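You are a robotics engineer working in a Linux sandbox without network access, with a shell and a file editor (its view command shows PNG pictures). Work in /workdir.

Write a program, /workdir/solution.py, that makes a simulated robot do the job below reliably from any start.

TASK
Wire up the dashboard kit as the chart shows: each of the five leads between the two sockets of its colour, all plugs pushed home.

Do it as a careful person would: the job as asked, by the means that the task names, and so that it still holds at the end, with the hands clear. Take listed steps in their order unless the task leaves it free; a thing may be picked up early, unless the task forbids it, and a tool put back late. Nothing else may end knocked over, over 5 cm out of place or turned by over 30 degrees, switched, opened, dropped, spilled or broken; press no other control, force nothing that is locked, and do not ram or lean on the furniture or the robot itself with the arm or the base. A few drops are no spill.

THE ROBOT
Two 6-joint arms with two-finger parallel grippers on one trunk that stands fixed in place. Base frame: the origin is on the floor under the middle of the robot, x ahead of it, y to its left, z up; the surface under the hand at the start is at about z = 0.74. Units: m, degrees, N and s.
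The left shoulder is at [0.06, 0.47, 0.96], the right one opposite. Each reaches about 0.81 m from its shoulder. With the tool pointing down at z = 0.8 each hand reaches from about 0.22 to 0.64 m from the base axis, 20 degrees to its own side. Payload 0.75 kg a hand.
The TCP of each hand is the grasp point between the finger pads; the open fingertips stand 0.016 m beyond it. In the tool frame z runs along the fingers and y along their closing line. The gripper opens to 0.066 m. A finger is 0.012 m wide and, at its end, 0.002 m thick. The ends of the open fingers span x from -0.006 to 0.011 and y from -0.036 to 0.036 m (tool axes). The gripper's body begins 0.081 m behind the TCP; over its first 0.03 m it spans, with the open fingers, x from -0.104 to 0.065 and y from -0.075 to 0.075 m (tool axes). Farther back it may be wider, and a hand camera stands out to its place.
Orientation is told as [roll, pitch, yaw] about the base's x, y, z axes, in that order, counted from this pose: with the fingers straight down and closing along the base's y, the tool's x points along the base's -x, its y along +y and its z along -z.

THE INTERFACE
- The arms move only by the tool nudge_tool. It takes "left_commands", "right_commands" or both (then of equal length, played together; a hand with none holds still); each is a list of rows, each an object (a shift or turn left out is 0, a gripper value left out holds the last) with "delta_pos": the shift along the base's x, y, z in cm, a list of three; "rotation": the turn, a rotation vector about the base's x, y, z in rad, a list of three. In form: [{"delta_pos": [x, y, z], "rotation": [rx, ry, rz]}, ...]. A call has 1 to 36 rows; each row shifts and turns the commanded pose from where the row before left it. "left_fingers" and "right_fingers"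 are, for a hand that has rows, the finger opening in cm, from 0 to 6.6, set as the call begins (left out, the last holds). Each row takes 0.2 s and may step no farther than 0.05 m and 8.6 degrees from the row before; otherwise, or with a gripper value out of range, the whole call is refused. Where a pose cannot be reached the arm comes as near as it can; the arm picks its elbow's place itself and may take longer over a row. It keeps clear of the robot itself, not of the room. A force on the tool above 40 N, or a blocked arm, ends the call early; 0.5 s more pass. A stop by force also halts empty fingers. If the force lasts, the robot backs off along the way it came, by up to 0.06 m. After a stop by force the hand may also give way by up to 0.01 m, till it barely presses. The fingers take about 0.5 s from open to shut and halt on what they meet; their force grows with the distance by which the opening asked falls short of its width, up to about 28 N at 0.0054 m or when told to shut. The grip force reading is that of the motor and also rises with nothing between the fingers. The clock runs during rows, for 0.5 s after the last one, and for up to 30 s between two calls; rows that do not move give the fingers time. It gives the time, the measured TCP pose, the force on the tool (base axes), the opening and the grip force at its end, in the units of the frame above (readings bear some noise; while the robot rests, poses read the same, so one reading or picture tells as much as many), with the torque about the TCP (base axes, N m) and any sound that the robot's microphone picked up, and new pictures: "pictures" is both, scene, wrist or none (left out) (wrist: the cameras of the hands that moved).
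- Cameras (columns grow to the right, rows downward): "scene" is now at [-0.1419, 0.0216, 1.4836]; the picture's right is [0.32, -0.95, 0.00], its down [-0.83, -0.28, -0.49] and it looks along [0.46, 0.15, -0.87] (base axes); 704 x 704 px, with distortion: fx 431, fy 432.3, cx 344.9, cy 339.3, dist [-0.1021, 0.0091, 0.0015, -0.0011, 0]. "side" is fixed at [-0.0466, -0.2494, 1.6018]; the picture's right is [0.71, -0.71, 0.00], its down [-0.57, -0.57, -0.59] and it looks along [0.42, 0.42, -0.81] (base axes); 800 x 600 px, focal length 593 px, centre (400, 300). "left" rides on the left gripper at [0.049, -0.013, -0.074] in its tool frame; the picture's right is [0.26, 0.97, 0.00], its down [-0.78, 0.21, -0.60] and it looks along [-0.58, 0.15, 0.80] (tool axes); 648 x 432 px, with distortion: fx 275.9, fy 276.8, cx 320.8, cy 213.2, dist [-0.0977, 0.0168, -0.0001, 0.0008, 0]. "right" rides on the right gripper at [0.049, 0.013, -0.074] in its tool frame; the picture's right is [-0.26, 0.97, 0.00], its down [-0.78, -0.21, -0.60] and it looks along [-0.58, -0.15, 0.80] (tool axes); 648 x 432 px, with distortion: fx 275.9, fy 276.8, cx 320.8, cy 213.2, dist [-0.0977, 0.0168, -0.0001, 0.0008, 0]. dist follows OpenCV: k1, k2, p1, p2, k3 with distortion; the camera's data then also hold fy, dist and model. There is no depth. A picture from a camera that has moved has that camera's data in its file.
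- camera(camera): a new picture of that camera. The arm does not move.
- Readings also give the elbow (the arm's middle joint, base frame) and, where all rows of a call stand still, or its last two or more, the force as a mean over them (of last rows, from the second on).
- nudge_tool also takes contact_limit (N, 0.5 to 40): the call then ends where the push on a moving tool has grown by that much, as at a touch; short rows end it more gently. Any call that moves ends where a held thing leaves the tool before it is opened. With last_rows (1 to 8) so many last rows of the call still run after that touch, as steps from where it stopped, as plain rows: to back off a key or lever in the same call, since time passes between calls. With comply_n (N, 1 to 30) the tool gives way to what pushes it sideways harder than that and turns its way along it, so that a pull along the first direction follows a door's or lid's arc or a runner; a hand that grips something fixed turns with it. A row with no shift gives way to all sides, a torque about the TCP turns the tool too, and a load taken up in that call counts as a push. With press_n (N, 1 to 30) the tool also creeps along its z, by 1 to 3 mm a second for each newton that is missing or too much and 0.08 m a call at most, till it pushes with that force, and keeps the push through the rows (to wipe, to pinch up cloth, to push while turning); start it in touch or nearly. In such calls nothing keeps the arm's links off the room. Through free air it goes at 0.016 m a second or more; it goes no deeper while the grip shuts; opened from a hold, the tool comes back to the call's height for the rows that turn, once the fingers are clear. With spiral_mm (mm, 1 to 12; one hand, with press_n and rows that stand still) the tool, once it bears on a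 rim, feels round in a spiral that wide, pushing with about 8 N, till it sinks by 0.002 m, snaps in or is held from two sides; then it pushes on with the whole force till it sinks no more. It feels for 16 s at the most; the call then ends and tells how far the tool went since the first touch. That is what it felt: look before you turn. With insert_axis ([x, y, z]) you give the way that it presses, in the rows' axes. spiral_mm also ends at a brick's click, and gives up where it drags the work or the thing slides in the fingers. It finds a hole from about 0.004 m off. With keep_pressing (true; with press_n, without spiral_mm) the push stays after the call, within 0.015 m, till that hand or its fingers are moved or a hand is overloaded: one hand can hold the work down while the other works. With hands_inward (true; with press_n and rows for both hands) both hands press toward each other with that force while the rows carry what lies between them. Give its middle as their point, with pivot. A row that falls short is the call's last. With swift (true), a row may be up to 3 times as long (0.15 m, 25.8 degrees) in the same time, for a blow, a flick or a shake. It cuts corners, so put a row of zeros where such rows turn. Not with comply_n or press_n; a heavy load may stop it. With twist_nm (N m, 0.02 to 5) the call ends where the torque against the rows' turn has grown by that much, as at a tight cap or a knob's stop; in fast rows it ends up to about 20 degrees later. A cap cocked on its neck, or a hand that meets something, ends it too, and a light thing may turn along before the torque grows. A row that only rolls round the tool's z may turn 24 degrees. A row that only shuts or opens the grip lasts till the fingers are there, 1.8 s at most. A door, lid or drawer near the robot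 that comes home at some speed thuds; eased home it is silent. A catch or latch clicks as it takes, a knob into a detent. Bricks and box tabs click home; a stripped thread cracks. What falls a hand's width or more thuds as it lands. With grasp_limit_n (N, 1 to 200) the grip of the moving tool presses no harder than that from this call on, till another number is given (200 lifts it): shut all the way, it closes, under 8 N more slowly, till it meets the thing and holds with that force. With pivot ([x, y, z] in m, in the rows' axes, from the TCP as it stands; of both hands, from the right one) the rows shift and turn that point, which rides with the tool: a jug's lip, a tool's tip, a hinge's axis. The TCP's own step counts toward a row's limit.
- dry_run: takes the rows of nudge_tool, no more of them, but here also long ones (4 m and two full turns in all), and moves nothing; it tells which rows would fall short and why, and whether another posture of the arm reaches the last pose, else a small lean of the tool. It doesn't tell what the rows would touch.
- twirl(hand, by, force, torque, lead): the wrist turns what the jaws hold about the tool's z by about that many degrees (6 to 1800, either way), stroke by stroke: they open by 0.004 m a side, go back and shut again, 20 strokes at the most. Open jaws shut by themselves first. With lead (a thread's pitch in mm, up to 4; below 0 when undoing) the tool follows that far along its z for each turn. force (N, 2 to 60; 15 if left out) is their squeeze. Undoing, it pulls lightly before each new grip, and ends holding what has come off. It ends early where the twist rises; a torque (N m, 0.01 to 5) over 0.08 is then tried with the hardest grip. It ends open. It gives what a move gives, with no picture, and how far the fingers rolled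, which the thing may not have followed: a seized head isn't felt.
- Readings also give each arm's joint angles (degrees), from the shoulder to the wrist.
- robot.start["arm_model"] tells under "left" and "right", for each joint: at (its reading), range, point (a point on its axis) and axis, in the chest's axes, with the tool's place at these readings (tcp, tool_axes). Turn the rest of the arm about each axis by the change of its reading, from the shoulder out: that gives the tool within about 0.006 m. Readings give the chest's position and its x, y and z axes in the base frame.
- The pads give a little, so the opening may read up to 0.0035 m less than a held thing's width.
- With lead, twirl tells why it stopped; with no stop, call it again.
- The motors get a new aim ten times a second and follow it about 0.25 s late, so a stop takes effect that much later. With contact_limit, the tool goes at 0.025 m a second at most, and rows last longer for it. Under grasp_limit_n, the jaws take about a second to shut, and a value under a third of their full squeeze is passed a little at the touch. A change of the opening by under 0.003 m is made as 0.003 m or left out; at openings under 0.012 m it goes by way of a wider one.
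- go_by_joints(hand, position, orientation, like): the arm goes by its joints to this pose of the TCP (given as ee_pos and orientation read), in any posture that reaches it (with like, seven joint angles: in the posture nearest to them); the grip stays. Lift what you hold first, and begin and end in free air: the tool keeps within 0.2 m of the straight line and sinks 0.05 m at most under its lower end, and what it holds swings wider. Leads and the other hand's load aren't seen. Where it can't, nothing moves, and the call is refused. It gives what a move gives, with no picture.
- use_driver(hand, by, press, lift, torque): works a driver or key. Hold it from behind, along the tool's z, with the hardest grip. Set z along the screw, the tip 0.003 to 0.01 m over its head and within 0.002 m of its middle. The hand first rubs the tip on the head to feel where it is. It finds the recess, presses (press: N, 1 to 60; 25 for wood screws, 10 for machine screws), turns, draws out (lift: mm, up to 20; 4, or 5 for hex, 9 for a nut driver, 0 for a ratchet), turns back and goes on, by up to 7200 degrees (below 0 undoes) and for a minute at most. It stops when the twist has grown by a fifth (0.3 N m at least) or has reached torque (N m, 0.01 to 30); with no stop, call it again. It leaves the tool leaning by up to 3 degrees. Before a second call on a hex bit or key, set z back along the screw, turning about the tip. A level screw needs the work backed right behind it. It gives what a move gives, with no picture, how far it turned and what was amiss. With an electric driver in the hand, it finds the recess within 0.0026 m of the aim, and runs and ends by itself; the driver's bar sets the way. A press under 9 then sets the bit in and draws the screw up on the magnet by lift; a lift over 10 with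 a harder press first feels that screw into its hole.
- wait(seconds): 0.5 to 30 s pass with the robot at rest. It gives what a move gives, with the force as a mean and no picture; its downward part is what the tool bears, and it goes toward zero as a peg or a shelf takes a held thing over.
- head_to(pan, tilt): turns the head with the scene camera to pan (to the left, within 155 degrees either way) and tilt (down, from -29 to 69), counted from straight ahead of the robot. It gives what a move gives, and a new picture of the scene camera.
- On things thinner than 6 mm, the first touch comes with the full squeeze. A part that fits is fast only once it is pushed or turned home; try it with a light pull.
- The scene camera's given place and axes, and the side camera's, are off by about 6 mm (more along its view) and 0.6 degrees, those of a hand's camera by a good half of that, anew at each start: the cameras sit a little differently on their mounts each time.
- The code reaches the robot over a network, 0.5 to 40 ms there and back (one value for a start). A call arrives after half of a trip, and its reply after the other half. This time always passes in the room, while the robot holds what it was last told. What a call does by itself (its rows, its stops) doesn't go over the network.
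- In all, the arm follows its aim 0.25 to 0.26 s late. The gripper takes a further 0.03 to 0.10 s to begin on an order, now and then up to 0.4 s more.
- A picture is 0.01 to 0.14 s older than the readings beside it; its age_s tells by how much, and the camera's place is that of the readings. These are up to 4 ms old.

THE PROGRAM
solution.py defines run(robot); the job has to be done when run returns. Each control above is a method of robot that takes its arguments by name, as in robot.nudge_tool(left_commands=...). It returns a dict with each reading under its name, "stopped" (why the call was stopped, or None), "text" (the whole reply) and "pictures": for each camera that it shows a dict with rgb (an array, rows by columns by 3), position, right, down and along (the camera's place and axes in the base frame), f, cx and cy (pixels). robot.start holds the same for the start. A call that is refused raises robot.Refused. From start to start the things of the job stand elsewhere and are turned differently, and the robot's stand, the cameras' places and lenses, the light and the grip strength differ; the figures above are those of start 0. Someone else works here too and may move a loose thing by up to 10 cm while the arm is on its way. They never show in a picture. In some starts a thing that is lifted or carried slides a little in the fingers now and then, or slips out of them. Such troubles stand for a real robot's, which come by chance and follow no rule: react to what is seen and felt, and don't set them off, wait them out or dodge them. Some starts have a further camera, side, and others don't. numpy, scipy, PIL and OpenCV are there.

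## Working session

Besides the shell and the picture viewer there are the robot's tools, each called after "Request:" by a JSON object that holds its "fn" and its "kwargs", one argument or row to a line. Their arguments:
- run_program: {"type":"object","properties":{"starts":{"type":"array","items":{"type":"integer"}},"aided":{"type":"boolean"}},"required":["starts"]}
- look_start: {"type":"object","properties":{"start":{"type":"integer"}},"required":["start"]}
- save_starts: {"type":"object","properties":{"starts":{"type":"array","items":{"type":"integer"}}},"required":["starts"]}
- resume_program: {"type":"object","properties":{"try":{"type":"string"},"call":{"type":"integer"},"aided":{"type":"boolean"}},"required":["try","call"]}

Start 0 reads:
time: 0.0
left_ee_pos: [0.3575, 0.4216, 1.0353]
left_orientation: [0.2, 0.5, 0.0]
left_wrist_force: [-0.4, 0.3, 0.1]
left_ft_torque: [-0.01, 0.03, 0.01]
left_finger_gap: 0.0659
left_grip_force: 0.1
left_joint angles: [9.3, -10.3, 0.0, 106.2, -0.1, 84.7, 9.3]
left_elbow: [0.0648, 0.4689, 1.266]
right_ee_pos: [0.3536, -0.0024, 0.9812]
right_orientation: [-0.8, 0.6, 0.2]
right_wrist_force: [0.8, 1.4, 0.3]
right_ft_torque: [0.01, -0.01, 0.02]
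right_finger_gap: 0.0659
right_grip_force: 0.1
right_joint angles: [57.8, 48.1, 0.0, 29.5, 0.1, 103.5, 57.6]
right_elbow: [0.2001, -0.2469, 1.116]
chest position: [-0.0, 0.0, 0.96]
chest axes: [[1.0, 0.0, 0.0], [0.0, 1.0, 0.0], [0.0, 0.0, 1.0]]
head pan, tilt: [18.4, 60.8]
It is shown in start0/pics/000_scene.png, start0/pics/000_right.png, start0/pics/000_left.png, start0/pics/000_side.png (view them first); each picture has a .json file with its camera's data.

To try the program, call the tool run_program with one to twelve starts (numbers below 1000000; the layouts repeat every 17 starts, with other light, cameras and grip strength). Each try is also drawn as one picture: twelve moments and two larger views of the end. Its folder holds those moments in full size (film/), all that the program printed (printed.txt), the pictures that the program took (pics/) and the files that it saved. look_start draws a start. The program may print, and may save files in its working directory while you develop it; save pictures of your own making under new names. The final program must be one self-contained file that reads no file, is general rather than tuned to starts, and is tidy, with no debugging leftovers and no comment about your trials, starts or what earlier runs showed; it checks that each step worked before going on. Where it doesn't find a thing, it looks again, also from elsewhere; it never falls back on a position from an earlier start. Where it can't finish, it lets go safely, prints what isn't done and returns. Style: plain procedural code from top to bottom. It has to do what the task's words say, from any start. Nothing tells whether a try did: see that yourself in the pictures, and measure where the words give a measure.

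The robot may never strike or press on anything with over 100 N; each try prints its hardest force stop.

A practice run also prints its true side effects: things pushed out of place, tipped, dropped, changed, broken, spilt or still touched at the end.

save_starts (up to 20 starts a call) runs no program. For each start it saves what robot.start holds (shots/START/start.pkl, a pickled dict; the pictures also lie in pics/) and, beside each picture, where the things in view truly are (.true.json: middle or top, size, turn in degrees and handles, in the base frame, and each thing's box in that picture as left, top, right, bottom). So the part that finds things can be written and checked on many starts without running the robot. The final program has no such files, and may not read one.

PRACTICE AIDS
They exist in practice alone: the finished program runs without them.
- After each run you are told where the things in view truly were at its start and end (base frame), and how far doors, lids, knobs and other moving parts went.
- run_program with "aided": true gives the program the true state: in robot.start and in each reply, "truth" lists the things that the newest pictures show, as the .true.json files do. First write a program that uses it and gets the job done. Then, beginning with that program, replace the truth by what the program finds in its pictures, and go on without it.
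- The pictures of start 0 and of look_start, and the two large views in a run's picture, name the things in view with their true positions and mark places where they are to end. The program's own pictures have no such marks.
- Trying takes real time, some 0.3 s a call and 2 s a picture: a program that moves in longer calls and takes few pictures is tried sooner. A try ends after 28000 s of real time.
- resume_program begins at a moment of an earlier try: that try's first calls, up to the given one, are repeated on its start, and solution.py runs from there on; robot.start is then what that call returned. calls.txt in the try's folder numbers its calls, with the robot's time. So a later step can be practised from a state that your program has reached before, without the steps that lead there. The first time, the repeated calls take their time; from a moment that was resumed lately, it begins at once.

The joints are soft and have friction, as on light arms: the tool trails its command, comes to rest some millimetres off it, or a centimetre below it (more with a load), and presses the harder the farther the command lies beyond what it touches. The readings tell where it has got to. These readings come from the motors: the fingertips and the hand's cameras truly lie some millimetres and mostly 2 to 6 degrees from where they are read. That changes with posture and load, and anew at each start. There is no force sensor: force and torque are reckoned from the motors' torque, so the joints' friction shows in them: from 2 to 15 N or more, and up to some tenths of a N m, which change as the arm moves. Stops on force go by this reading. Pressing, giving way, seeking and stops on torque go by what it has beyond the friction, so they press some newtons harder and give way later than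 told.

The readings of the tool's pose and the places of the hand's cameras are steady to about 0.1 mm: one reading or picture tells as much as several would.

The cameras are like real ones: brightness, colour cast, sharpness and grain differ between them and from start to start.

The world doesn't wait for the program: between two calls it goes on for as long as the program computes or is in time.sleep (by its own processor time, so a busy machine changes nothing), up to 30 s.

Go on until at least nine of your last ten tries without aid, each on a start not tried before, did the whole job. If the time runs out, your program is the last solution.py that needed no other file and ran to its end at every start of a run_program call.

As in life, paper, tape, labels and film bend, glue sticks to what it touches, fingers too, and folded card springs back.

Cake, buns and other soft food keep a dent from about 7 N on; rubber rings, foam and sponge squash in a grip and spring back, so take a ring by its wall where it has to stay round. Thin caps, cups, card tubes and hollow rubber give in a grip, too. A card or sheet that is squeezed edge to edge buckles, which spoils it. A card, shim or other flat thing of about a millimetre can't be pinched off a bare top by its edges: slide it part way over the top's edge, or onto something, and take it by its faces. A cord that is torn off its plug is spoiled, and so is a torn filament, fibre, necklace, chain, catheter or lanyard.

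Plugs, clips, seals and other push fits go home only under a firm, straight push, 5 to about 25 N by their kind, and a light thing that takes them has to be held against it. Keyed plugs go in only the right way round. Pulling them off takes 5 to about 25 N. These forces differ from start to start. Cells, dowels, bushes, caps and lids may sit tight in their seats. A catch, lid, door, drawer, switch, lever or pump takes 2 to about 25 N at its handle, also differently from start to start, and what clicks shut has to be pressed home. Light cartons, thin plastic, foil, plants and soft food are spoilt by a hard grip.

```bash
cd /workdir; ls -laR . | head -50; cat start0/pics/*.json; nproc; free -g; python3 -V
```

```text
.:
total 16
drwxr-xr-x  4 agent agent 4096 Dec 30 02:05 .
drwxr-xr-x 22 root  root  4096 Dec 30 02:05 ..
drwxr-xr-x  2 agent agent 4096 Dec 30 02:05 pics
drwxr-xr-x  3 agent agent 4096 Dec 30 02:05 start0

./pics:
total 8
drwxr-xr-x 2 agent agent 4096 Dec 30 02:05 .
drwxr-xr-x 4 agent agent 4096 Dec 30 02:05 ..

./start0:
total 12
drwxr-xr-x 3 agent agent 4096 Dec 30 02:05 .
drwxr-xr-x 4 agent agent 4096 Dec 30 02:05 ..
drwxr-xr-x 2 agent agent 4096 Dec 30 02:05 pics

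./start0/pics:
total 2072
drwxr-xr-x 2 agent agent   4096 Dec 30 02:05 .
drwxr-xr-x 3 agent agent   4096 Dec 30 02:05 ..
-rw-r--r-- 1 agent agent    275 Jan  1  1970 000_left.json
-rw-r--r-- 1 agent agent 385877 Jan  1  1970 000_left.png
-rw-r--r-- 1 agent agent    277 Jan  1  1970 000_right.json
-rw-r--r-- 1 agent agent 357924 Jan  1  1970 000_right.png
-rw-r--r-- 1 agent agent    276 Jan  1  1970 000_scene.json
-rw-r--r-- 1 agent agent 614623 Jan  1  1970 000_scene.png
-rw-r--r-- 1 agent agent    198 Jan  1  1970 000_side.json
-rw-r--r-- 1 agent agent 726831 Jan  1  1970 000_side.png
{"position": [0.3095, 0.4084, 1.1092], "right": [-0.2553, 0.9669, 0.0075], "down": [0.7816, 0.2019, 0.5901], "along": [0.569, 0.1566, -0.8073], "f": 275.9, "cx": 320.8, "cy": 213.2, "fy": 276.8, "dist": [-0.0977, 0.0168, -0.0001, 0.0008, 0], "model": "radial", "age_s": 0.05}{"position": [0.3058, 0.0115, 1.0545], "right": [0.2532, 0.9673, -0.015], "down": [0.7826, -0.1957, 0.591], "along": [0.5687, -0.1614, -0.8065], "f": 275.9, "cx": 320.8, "cy": 213.2, "fy": 276.8, "dist": [-0.0977, 0.0168, -0.0001, 0.0008, 0], "model": "radial", "age_s": 0.045}{"position": [-0.1419, 0.0216, 1.4836], "right": [0.3157, -0.9489, 0.0], "down": [-0.828, -0.2755, -0.4883], "along": [0.4633, 0.1541, -0.8727], "f": 431.0, "cx": 344.9, "cy": 339.3, "fy": 432.3, "dist": [-0.1021, 0.0091, 0.0015, -0.0011, 0], "model": "radial", "age_s": 0.05}{"position": [-0.0466, -0.2494, 1.6018], "right": [0.7063, -0.708, 0.0], "down": [-0.5717, -0.5703, -0.5898], "along": [0.4176, 0.4165, -0.8075], "f": 593.0, "cx": 400.0, "cy": 300.0, "age_s": 0.03}2
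               total        used        free      shared  buff/cache   available
Mem:               3           0           3           0           0           3
Swap:              0           0           0
Python 3.13.15
```

View /workdir/start0/pics/000_scene.png

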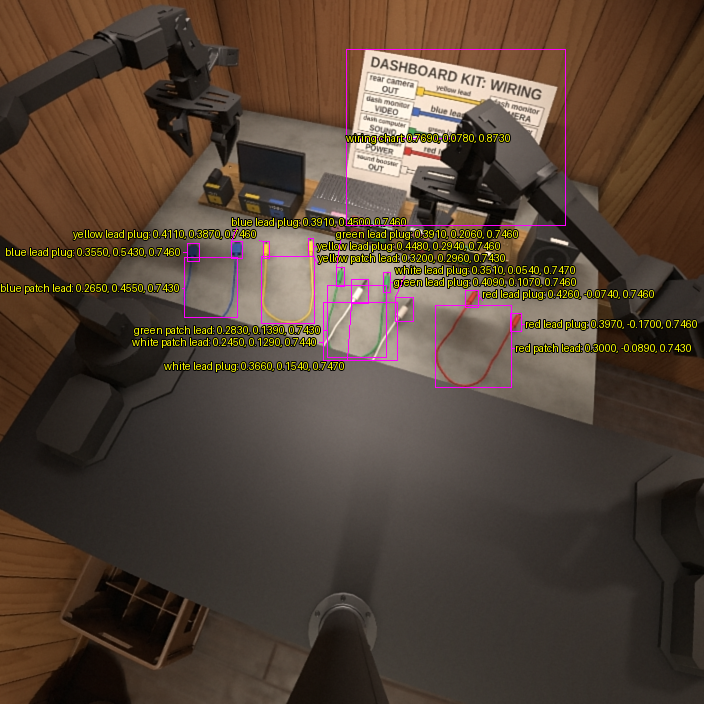

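View /workdir/start0/pics/000_right.png

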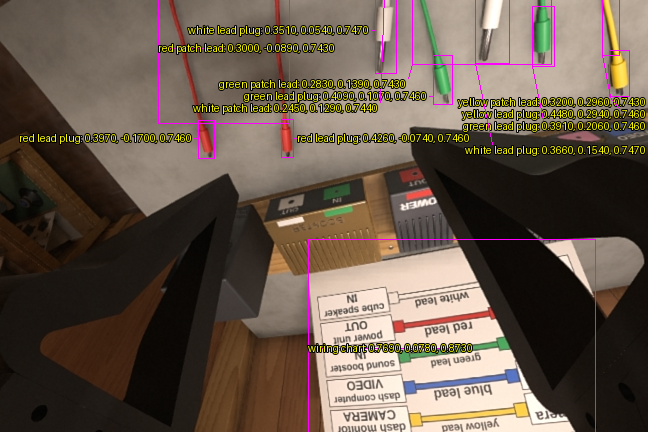

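View /workdir/start0/pics/000_left.png

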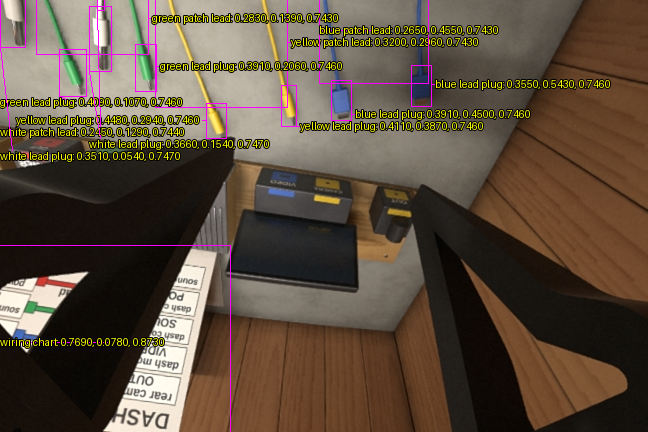

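View /workdir/start0/pics/000_side.png

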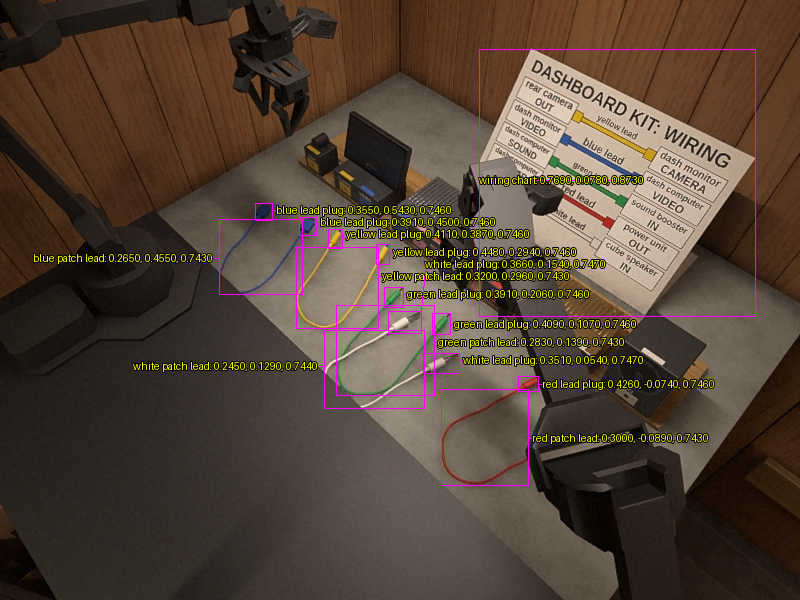

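Request:
{"fn": "save_starts", "kwargs": {
  "starts": [0,1,2,3,4,5,6,7,8,9,10,11,12,13,14,15,16]
}}

```text
shots/0: start.pkl, pics/000_scene.true.json, pics/000_right.true.json, pics/000_left.true.json, pics/000_side.true.json
shots/1: start.pkl, pics/000_scene.true.json, pics/000_right.true.json, pics/000_left.true.json, pics/000_side.true.json
shots/2: start.pkl, pics/000_scene.true.json, pics/000_right.true.json, pics/000_left.true.json, pics/000_side.true.json
shots/3: start.pkl, pics/000_scene.true.json, pics/000_right.true.json, pics/000_left.true.json, pics/000_side.true.json
shots/4: start.pkl, pics/000_scene.true.json, pics/000_right.true.json, pics/000_left.true.json, pics/000_side.true.json
shots/5: start.pkl, pics/000_scene.true.json, pics/000_right.true.json, pics/000_left.true.json, pics/000_side.true.json
shots/6: start.pkl, pics/000_scene.true.json, pics/000_right.true.json, pics/000_left.true.json, pics/000_side.true.json
shots/7: start.pkl, pics/000_scene.true.json, pics/000_right.true.json, pics/000_left.true.json, pics/000_side.true.json
shots/8: start.pkl, pics/000_scene.true.json, pics/000_right.true.json, pics/000_left.true.json, pics/000_side.true.json
shots/9: start.pkl, pics/000_scene.true.json, pics/000_right.true.json, pics/000_left.true.json, pics/000_side.true.json
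shots/10: start.pkl, pics/000_scene.true.json, pics/000_right.true.json, pics/000_left.true.json, pics/000_side.true.json
shots/11: start.pkl, pics/000_scene.true.json, pics/000_right.true.json, pics/000_left.true.json, pics/000_side.true.json
shots/12: start.pkl, pics/000_scene.true.json, pics/000_right.true.json, pics/000_left.true.json, pics/000_side.true.json
shots/13: start.pkl, pics/000_scene.true.json, pics/000_right.true.json, pics/000_left.true.json, pics/000_side.true.json
shots/14: start.pkl, pics/000_scene.true.json, pics/000_right.true.json, pics/000_left.true.json, pics/000_side.true.json
shots/15: start.pkl, pics/000_scene.true.json, pics/000_right.true.json, pics/000_left.true.json, pics/000_side.true.json
shots/16: start.pkl, pics/000_scene.true.json, pics/000_right.true.json, pics/000_left.true.json, pics/000_side.true.json
```

```bash
cd /workdir; ls shots/0 shots/0/pics; cat shots/0/pics/000_scene.true.json; echo; python3 -c "
import pickle
d=pickle.load(open('shots/0/start.pkl','rb'))
for k,v in d.items():
    if k=='pictures':
        for kk,vv in v.items(): print(kk,{a:(b if a!='rgb' else b.shape) for a,b in vv.items()})
    else: print(k,':',v)
"; pip list 2>/dev/null
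```

```text
shots/0:
pics
start.pkl

shots/0/pics:
000_left.json
000_left.png
000_left.true.json
000_right.json
000_right.png
000_right.true.json
000_scene.json
000_scene.png
000_scene.true.json
000_side.json
000_side.png
000_side.true.json
{"time_s": 0.0, "things": [{"name": "yellow patch lead", "centre": [0.32, 0.296, 0.743], "corners": [[0.257, 0.312, 0.742], [0.276, 0.238, 0.742], [0.426, 0.285, 0.746], [0.388, 0.378, 0.746]], "top_z": 0.746, "box": [261, 256, 314, 323]}, {"name": "yellow lead plug", "centre": [0.411, 0.387, 0.746], "size": [0.012, 0.012, 0.052], "yaw": -68.0, "tilt": 90, "foot_top_z": [0.74, 0.752], "box": [263, 241, 269, 258]}, {"name": "yellow lead plug", "centre": [0.448, 0.294, 0.746], "size": [0.012, 0.012, 0.052], "yaw": -68.0, "tilt": 90, "foot_top_z": [0.74, 0.752], "box": [308, 238, 313, 256]}, {"name": "blue patch lead", "centre": [0.265, 0.455, 0.743], "corners": [[0.193, 0.461, 0.742], [0.213, 0.404, 0.742], [0.371, 0.442, 0.746], [0.335, 0.535, 0.746]], "top_z": 0.746, "box": [184, 257, 237, 317]}, {"name": "blue lead plug", "centre": [0.355, 0.543, 0.746], "size": [0.021, 0.012, 0.047], "yaw": -69.0, "tilt": 90, "foot_top_z": [0.74, 0.752], "box": [187, 243, 199, 261]}, {"name": "blue lead plug", "centre": [0.391, 0.45, 0.746], "size": [0.021, 0.012, 0.047], "yaw": -69.0, "tilt": 90, "foot_top_z": [0.74, 0.752], "box": [231, 241, 242, 258]}, {"name": "green patch lead", "centre": [0.283, 0.139, 0.743], "corners": [[0.218, 0.163, 0.742], [0.235, 0.093, 0.742], [0.386, 0.103, 0.746], [0.368, 0.203, 0.746]], "top_z": 0.746, "box": [327, 285, 386, 357]}, {"name": "green lead plug", "centre": [0.391, 0.206, 0.746], "size": [0.012, 0.012, 0.052], "yaw": -83.0, "tilt": 90, "foot_top_z": [0.74, 0.752], "box": [336, 267, 344, 286]}, {"name": "green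 lead plug", "centre": [0.409, 0.107, 0.746], "size": [0.012, 0.012, 0.052], "yaw": -81.0, "tilt": 90, "foot_top_z": [0.74, 0.752], "box": [383, 272, 390, 292]}, {"name": "red patch lead", "centre": [0.3, -0.089, 0.743], "corners": [[0.229, -0.102, 0.742], [0.377, -0.164, 0.746], [0.405, -0.068, 0.746], [0.256, -0.037, 0.742]], "top_z": 0.746, "box": [435, 305, 511, 387]}, {"name": "red lead plug", "centre": [0.426, -0.074, 0.746], "size": [0.012, 0.012, 0.048], "yaw": -106.0, "tilt": 90, "foot_top_z": [0.74, 0.752], "box": [465, 290, 478, 307]}, {"name": "red lead plug", "centre": [0.397, -0.17, 0.746], "size": [0.012, 0.012, 0.048], "yaw": -106.0, "tilt": 90, "foot_top_z": [0.74, 0.752], "box": [510, 313, 521, 331]}, {"name": "white patch lead", "centre": [0.245, 0.129, 0.744], "corners": [[0.193, 0.101, 0.742], [0.32, 0.063, 0.747], [0.335, 0.16, 0.747], [0.199, 0.173, 0.745]], "top_z": 0.747, "box": [323, 302, 397, 360]}, {"name": "white lead plug", "centre": [0.366, 0.154, 0.747], "size": [0.014, 0.014, 0.068], "yaw": -100.0, "tilt": 90, "foot_top_z": [0.739, 0.755], "box": [351, 279, 368, 303]}, {"name": "white lead plug", "centre": [0.351, 0.054, 0.747], "size": [0.014, 0.014, 0.068], "yaw": -106.0, "tilt": 90, "foot_top_z": [0.74, 0.754], "box": [395, 297, 413, 321]}, {"name": "wiring chart", "centre": [0.769, 0.078, 0.873], "size": [0.42, 0.193, 0.265], "yaw": -90.0, "tilt": 0, "foot_top_z": [0.74, 1.005], "box": [346, 49, 565, 225]}]}
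stopped : None
text : time: 0.0
left_ee_pos: [0.3575, 0.4216, 1.0353]
left_orientation: [0.2, 0.5, 0.0]
left_wrist_force: [-0.4, 0.3, 0.1]
left_ft_torque: [-0.01, 0.03, 0.01]
left_finger_gap: 0.0659
left_grip_force: 0.1
left_joint angles: [9.3, -10.3, 0.0, 106.2, -0.1, 84.7, 9.3]
left_elbow: [0.0648, 0.4689, 1.266]
right_ee_pos: [0.3536, -0.0024, 0.9812]
right_orientation: [-0.8, 0.6, 0.2]
right_wrist_force: [0.8, 1.4, 0.3]
right_ft_torque: [0.01, -0.01, 0.02]
right_finger_gap: 0.0659
right_grip_force: 0.1
right_joint angles: [57.8, 48.1, 0.0, 29.5, 0.1, 103.5, 57.6]
right_elbow: [0.2001, -0.2469, 1.116]
chest position: [-0.0, 0.0, 0.96]
chest axes: [[1.0, 0.0, 0.0], [0.0, 1.0, 0.0], [0.0, 0.0, 1.0]]
head pan, tilt: [18.4, 60.8]
time : 0.0
left_ee_pos : [0.3575, 0.4216, 1.0353]
left_orientation : [0.2, 0.5, 0.0]
left_wrist_force : [-0.4, 0.3, 0.1]
left_ft_torque : [-0.01, 0.03, 0.01]
left_finger_gap : 0.0659
left_grip_force : 0.1
left_joint angles : [9.3, -10.3, 0.0, 106.2, -0.1, 84.7, 9.3]
left_elbow : [0.0648, 0.4689, 1.266]
right_ee_pos : [0.3536, -0.0024, 0.9812]
right_orientation : [-0.8, 0.6, 0.2]
right_wrist_force : [0.8, 1.4, 0.3]
right_ft_torque : [0.01, -0.01, 0.02]
right_finger_gap : 0.0659
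right_grip_force : 0.1
right_joint angles : [57.8, 48.1, 0.0, 29.5, 0.1, 103.5, 57.6]
right_elbow : [0.2001, -0.2469, 1.116]
chest position : [-0.0, 0.0, 0.96]
chest axes : [[1.0, 0.0, 0.0], [0.0, 1.0, 0.0], [0.0, 0.0, 1.0]]
head pan, tilt : [18.4, 60.8]
scene {'position': array([-0.1419,  0.0216,  1.4836]), 'right': array([ 0.3157, -0.9489,  0.    ]), 'down': array([-0.828 , -0.2755, -0.4883]), 'along': array([ 0.4633,  0.1541, -0.8727]), 'f': 431.0, 'cx': 344.9, 'cy': 339.3, 'fy': 432.3, 'dist': array([-0.1021,  0.0091,  0.0015, -0.0011,  0.    ]), 'model': 'radial', 'age_s': 0.05, 'rgb': (704, 704, 3)}
right {'position': array([0.3058, 0.0115, 1.0545]), 'right': array([ 0.2532,  0.9673, -0.015 ]), 'down': array([ 0.7826, -0.1957,  0.591 ]), 'along': array([ 0.5687, -0.1614, -0.8065]), 'f': 275.9, 'cx': 320.8, 'cy': 213.2, 'fy': 276.8, 'dist': array([-0.0977,  0.0168, -0.0001,  0.0008,  0.    ]), 'model': 'radial', 'age_s': 0.045, 'rgb': (432, 648, 3)}
left {'position': array([0.3095, 0.4084, 1.1092]), 'right': array([-0.2553,  0.9669,  0.0075]), 'down': array([0.7816, 0.2019, 0.5901]), 'along': array([ 0.569 ,  0.1566, -0.8073]), 'f': 275.9, 'cx': 320.8, 'cy': 213.2, 'fy': 276.8, 'dist': array([-0.0977,  0.0168, -0.0001,  0.0008,  0.    ]), 'model': 'radial', 'age_s': 0.05, 'rgb': (432, 648, 3)}
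side {'position': array([-0.0466, -0.2494,  1.6018]), 'right': array([ 0.7063, -0.708 ,  0.    ]), 'down': array([-0.5717, -0.5703, -0.5898]), 'along': array([ 0.4176,  0.4165, -0.8075]), 'f': 593.0, 'cx': 400.0, 'cy': 300.0, 'age_s': 0.03, 'rgb': (600, 800, 3)}
arm_model : {'left': {'at': [9.32, -10.28, 0.0, 106.16, -0.1, 84.69, 9.26], 'range': [[-175.0, 175.0], [-104.0, 70.0], [0.0, 0.0], [2.0, 178.0], [-175.0, 175.0], [-105.0, 126.0], [-175.0, 175.0]], 'point': [[0.06, 0.47, -0.048], [0.06, 0.47, 0.0], [0.06, 0.47, 0.0], [0.065, 0.4692, 0.3058], [0.2613, 0.437, 0.2853], [0.3595, 0.4209, 0.2751], [0.3584, 0.4212, 0.1703]], 'axis': [[0.0, 0.0, -1.0], [0.1619, 0.9868, 0.0], [0.0, 0.0, 0.0], [0.1619, 0.9868, 0.0], [-0.9816, 0.161, 0.1024], [0.1621, 0.9868, 0.0017], [0.0096, -0.0033, 0.9999]], 'slides': [False, False, False, False, False, False, False], 'tcp': [0.3576, 0.4215, 0.0753], 'tool_axes': [[-1.0, 0.0004, 0.0088], [0.0004, 1.0, 0.0033], [-0.0088, 0.0033, -1.0]]}, 'right': {'at': [57.85, 48.06, 0.0, 29.47, 0.06, 103.5, 57.65], 'range': [[-175.0, 175.0], [-104.0, 70.0], [0.0, 0.0], [2.0, 178.0], [-175.0, 175.0], [-105.0, 126.0], [-175.0, 175.0]], 'point': [[0.06, -0.47, -0.0481], [0.06, -0.47, 0.0], [0.06, -0.47, 0.0], [0.1999, -0.2474, 0.1562], [0.3039, -0.082, 0.1994], [0.3558, 0.0006, 0.2209], [0.3547, -0.0009, 0.1162]], 'axis': [[0.0, 0.0, 1.0], [-0.8466, 0.5322, 0.0], [0.0, 0.0, 0.0], [-0.8466, 0.5322, 0.0], [0.5197, 0.8267, 0.2158], [-0.8467, 0.532, 0.001], [-0.0105, -0.0148, -0.9998]], 'slides': [False, False, False, False, False, False, False], 'tcp': [0.3538, -0.0023, 0.0212], 'tool_axes': [[-0.9999, -0.0028, 0.0097], [-0.003, 0.9999, -0.0148], [-0.0097, -0.0148, -0.9998]]}}
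```

View /workdir/tmp/m0.png

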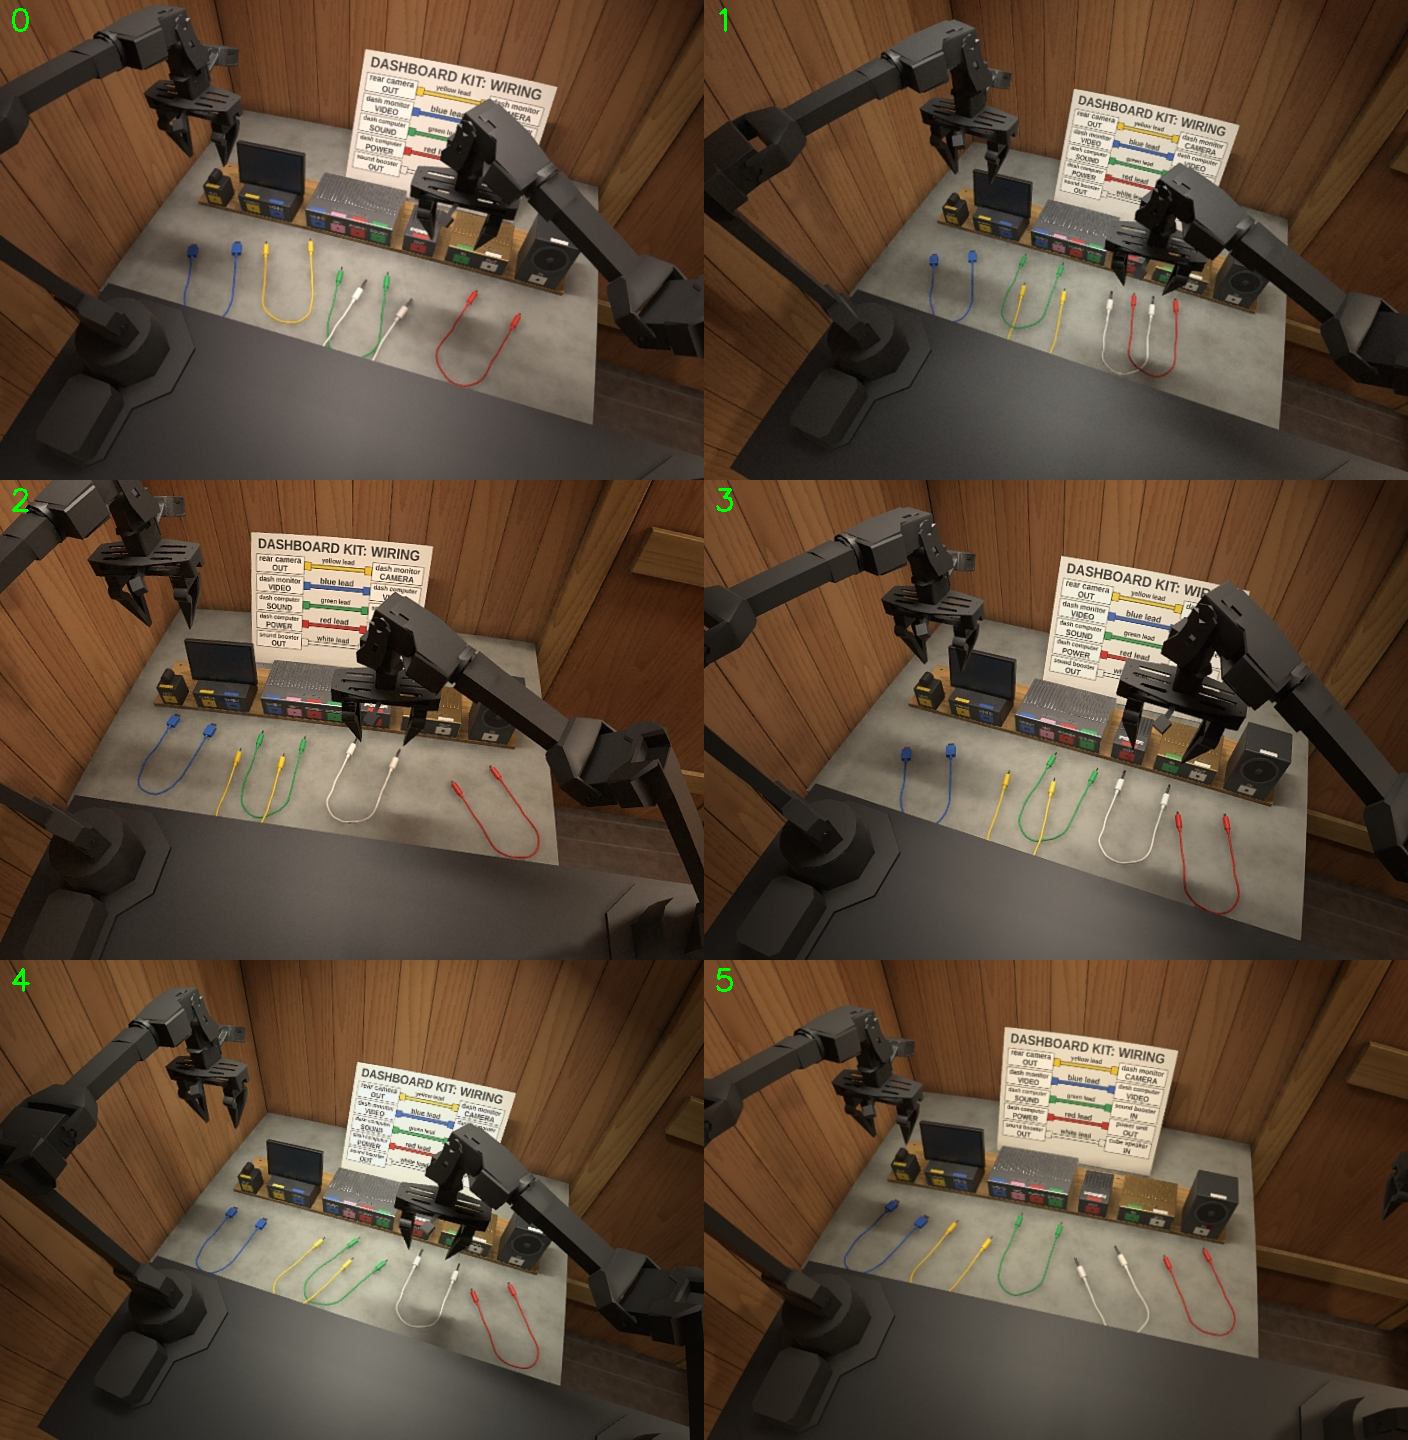

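View /workdir/tmp/m1.png

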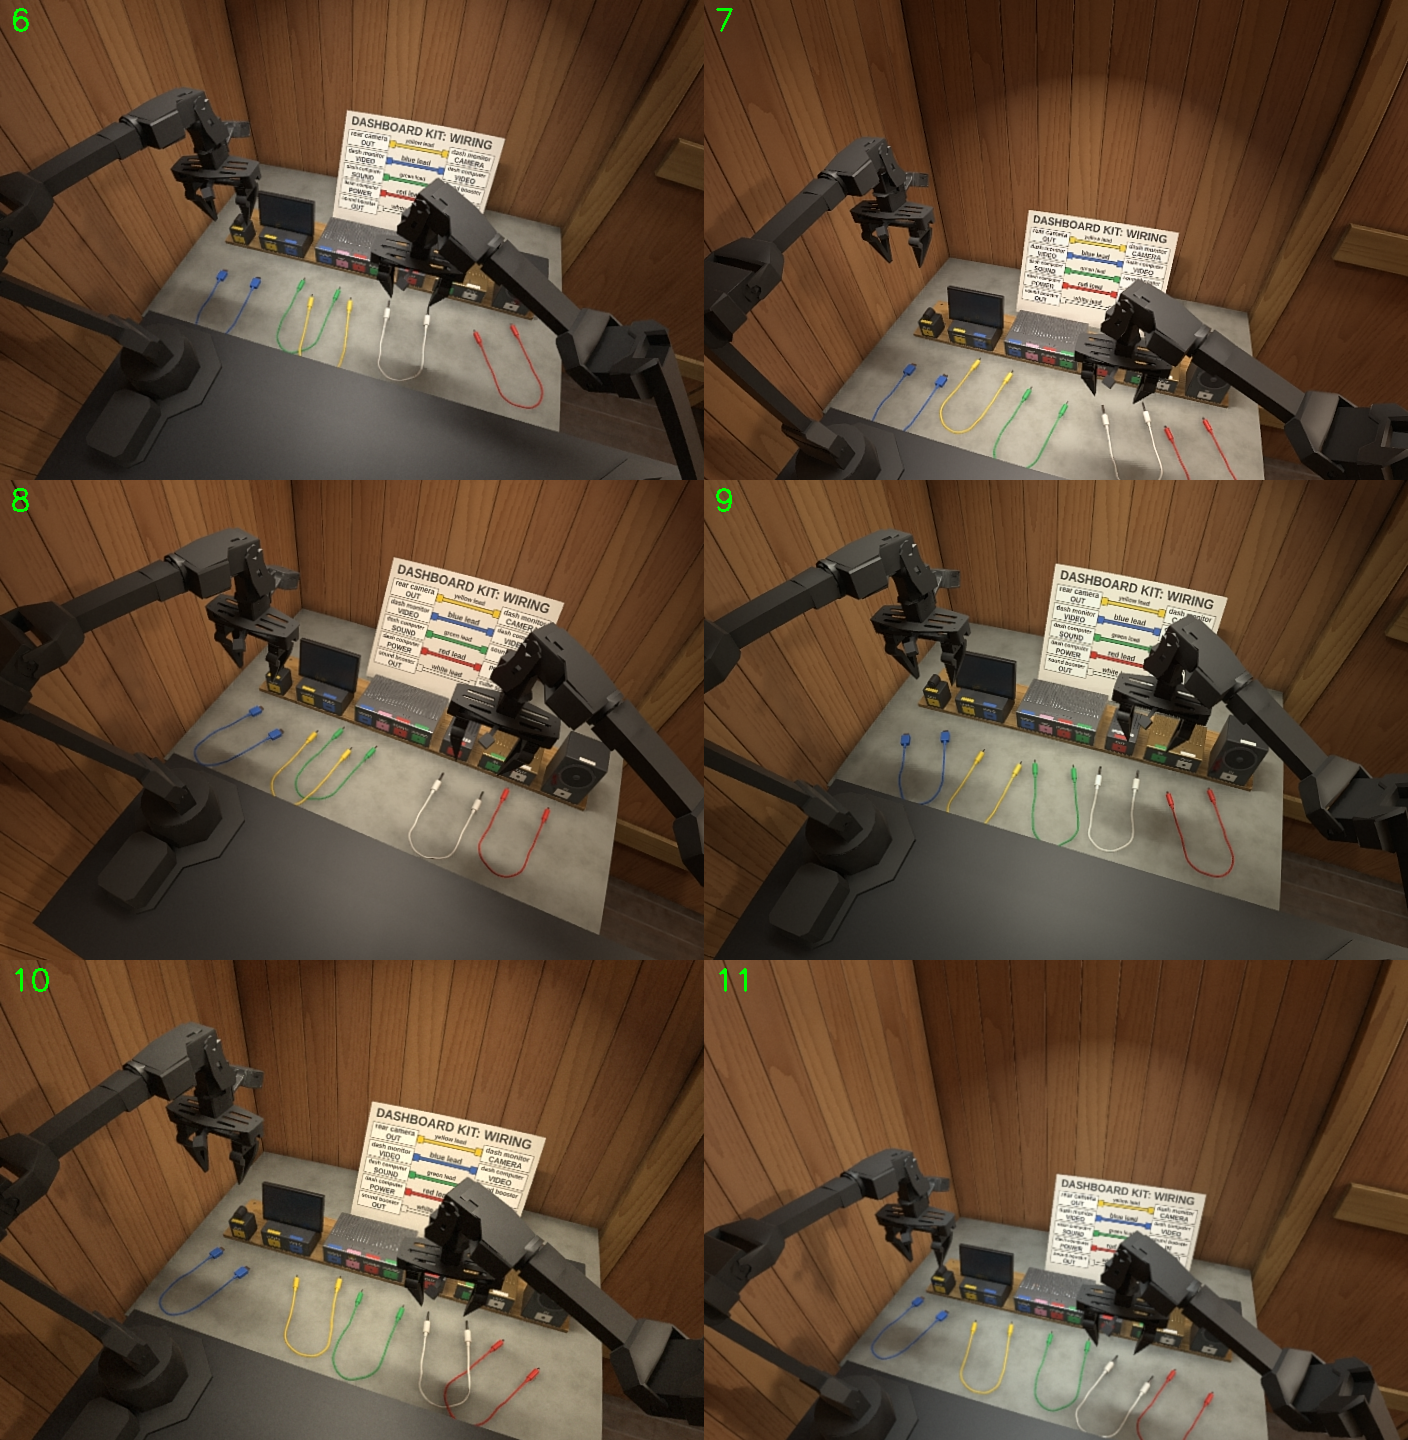

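View /workdir/tmp/m2.png

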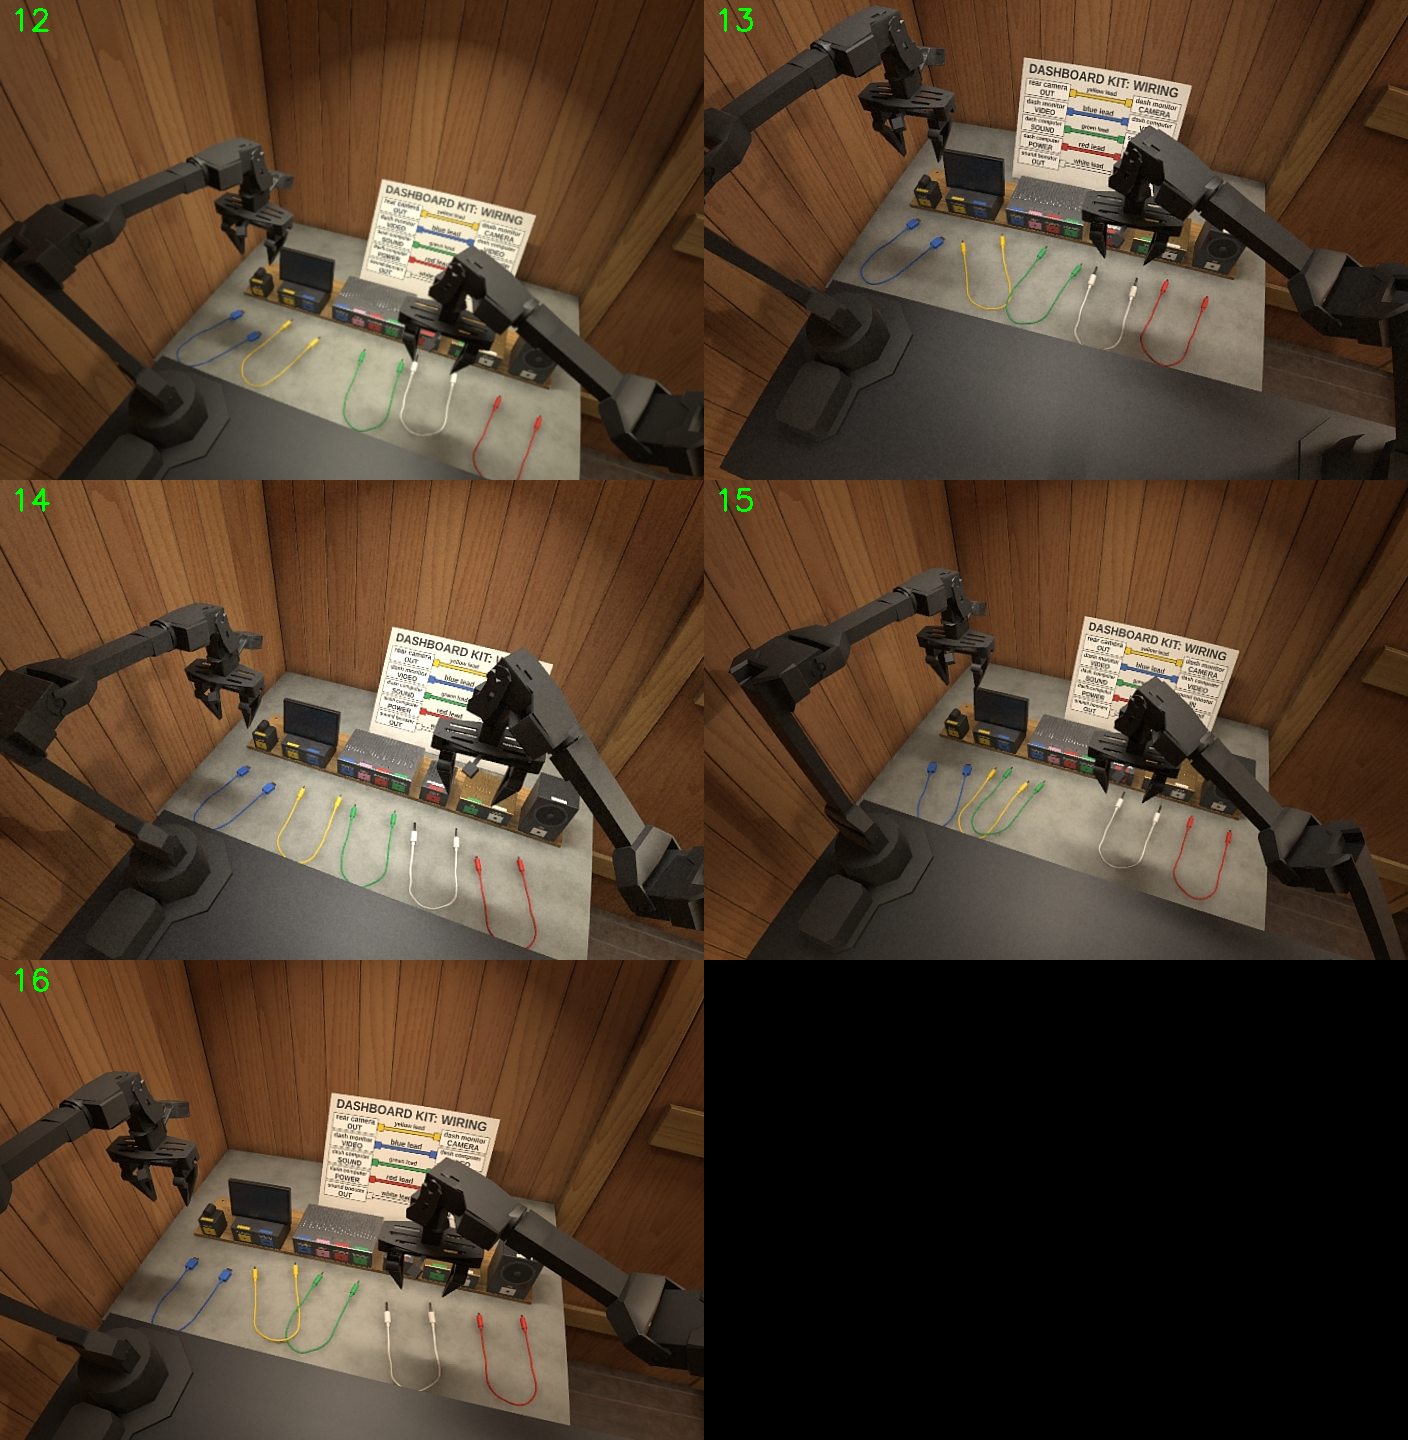

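```bash
cd /workdir; python3 -c "
import json,glob
names=set()
for s in range(17):
    T={}
    for c in ['scene','side','left','right']:
        for t in json.load(open(f'shots/{s}/pics/000_{c}.true.json'))['things']:
            names.add(t['name'])
            T[(t['name'],tuple(t['centre']))]=t
    print(s,' '.join(f\"{k[0][0]}({k[1][0]:.2f},{k[1][1]:.2f},{t['yaw']+90:.0f})\" for k,t in T.items() if 'plug' in k[0]),[(t['centre'],t['yaw']) for k,t in T.items() if 'chart' in k[0]])
print(names)
"
python3 -c "
import cv2
a=cv2.imread('shots/5/pics/000_scene.png')[140:400,140:580]
b=cv2.imread('shots/5/pics/000_side.png')[100:500,250:750]
cv2.imwrite('tmp/a.png',cv2.resize(a,None,fx=3,fy=3,interpolation=cv2.INTER_CUBIC))
a=cv2.imread('shots/0/pics/000_left.png');b=cv2.imread('shots/0/pics/000_right.png')
import numpy as np
cv2.imwrite('tmp/b.png',cv2.resize(np.vstack([a[::-1,::-1],b[::-1,::-1]]),None,fx=1.6,fy=1.6,interpolation=cv2.INTER_CUBIC))
"
```

```text
0 y(0.41,0.39,22) y(0.45,0.29,22) b(0.35,0.54,21) b(0.39,0.45,21) g(0.39,0.21,7) g(0.41,0.11,9) r(0.43,-0.07,-16) r(0.40,-0.17,-16) w(0.37,0.15,-10) w(0.35,0.05,-16) [([0.769, 0.078, 0.873], -90.0)]
1 y(0.36,0.29,12) y(0.38,0.19,11) b(0.37,0.54,26) b(0.41,0.45,26) g(0.45,0.33,2) g(0.45,0.22,3) r(0.43,0.03,11) r(0.45,-0.07,14) w(0.40,0.08,9) w(0.42,-0.02,7) []
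2 y(0.37,0.35,0) y(0.37,0.25,-1) b(0.45,0.54,-9) b(0.44,0.44,-9) g(0.43,0.31,-1) g(0.43,0.21,-1) r(0.36,-0.13,34) r(0.42,-0.22,34) w(0.44,0.10,-13) w(0.42,0.01,-13) []
3 y(0.37,0.29,9) y(0.38,0.19,8) b(0.36,0.53,25) b(0.40,0.44,25) g(0.45,0.22,-6) g(0.44,0.12,-6) r(0.39,-0.08,17) r(0.42,-0.17,17) w(0.45,0.06,-2) w(0.44,-0.04,-2) []
4 y(0.40,0.29,-21) y(0.36,0.20,-20) b(0.42,0.57,-6) b(0.41,0.47,-6) g(0.43,0.21,-27) g(0.39,0.12,-27) r(0.38,-0.12,31) r(0.43,-0.20,31) w(0.44,0.04,-6) w(0.43,-0.06,-6) []
5 y(0.39,0.38,-16) y(0.36,0.28,-16) b(0.42,0.56,-19) b(0.39,0.46,-19) g(0.45,0.23,-3) g(0.44,0.13,-3) r(0.41,-0.13,26) r(0.45,-0.22,26) w(0.34,0.06,33) w(0.40,-0.02,33) []
6 y(0.37,0.29,12) y(0.39,0.19,12) b(0.38,0.55,2) b(0.38,0.45,2) g(0.42,0.33,-1) g(0.42,0.23,-1) r(0.40,-0.13,30) r(0.45,-0.22,30) w(0.41,0.10,6) w(0.42,-0.00,6) []
7 y(0.45,0.39,-9) y(0.43,0.29,-9) b(0.38,0.55,-5) b(0.37,0.45,-5) g(0.40,0.23,-10) g(0.38,0.13,-10) r(0.38,-0.12,28) r(0.43,-0.21,28) w(0.39,0.03,21) w(0.42,-0.07,21) []
8 y(0.41,0.40,-8) y(0.40,0.30,-9) b(0.42,0.57,-28) b(0.38,0.48,-28) g(0.45,0.34,-11) g(0.43,0.25,-12) r(0.46,-0.08,-6) r(0.44,-0.18,-6) w(0.41,0.07,-5) w(0.41,-0.03,-5) []
9 y(0.39,0.38,-4) y(0.38,0.28,-4) b(0.38,0.58,23) b(0.42,0.48,23) g(0.40,0.24,20) g(0.41,0.15,21) r(0.41,-0.08,25) r(0.45,-0.17,25) w(0.42,0.09,7) w(0.43,0.00,4) []
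10 y(0.42,0.36,18) y(0.45,0.26,10) b(0.44,0.59,-21) b(0.40,0.50,-21) g(0.43,0.20,3) g(0.42,0.10,-3) r(0.41,-0.11,-32) r(0.36,-0.19,-31) w(0.41,0.04,8) w(0.42,-0.05,13) []
11 y(0.42,0.41,13) y(0.44,0.31,13) b(0.45,0.61,-16) b(0.42,0.51,-16) g(0.44,0.20,3) g(0.44,0.10,3) r(0.41,-0.11,-23) r(0.37,-0.21,-23) w(0.40,0.03,-20) w(0.37,-0.06,-20) []
12 y(0.44,0.43,-17) y(0.41,0.34,-17) b(0.41,0.58,-30) b(0.36,0.49,-30) g(0.41,0.20,4) g(0.42,0.10,4) r(0.41,-0.14,-11) r(0.39,-0.24,-11) w(0.44,0.07,2) w(0.45,-0.03,2) []
13 y(0.40,0.41,28) y(0.45,0.32,22) b(0.44,0.57,-25) b(0.40,0.48,-25) g(0.44,0.21,-13) g(0.41,0.11,-17) r(0.42,-0.10,-11) r(0.41,-0.20,-11) w(0.40,0.07,-3) w(0.40,-0.03,-3) []
14 y(0.40,0.38,6) y(0.41,0.28,6) b(0.41,0.56,-15) b(0.38,0.47,-15) g(0.40,0.23,11) g(0.42,0.14,11) r(0.37,-0.08,21) r(0.41,-0.18,21) w(0.40,0.08,13) w(0.42,-0.02,13) []
15 y(0.42,0.40,-6) y(0.40,0.30,-15) b(0.38,0.56,15) b(0.40,0.46,15) g(0.43,0.35,-8) g(0.42,0.26,-13) r(0.44,-0.14,-6) r(0.43,-0.24,-6) w(0.45,0.04,-6) w(0.43,-0.06,-6) []
16 y(0.41,0.39,23) y(0.45,0.30,21) b(0.40,0.56,-7) b(0.39,0.46,-7) g(0.44,0.24,-11) g(0.43,0.15,-9) r(0.42,-0.14,11) r(0.44,-0.24,11) w(0.38,0.06,15) w(0.41,-0.04,15) []
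{'red lead plug', 'white lead plug', 'green lead plug', 'red patch lead', 'green patch lead', 'blue lead plug', 'white patch lead', 'blue patch lead', 'wiring chart', 'yellow lead plug', 'yellow patch lead'}
```

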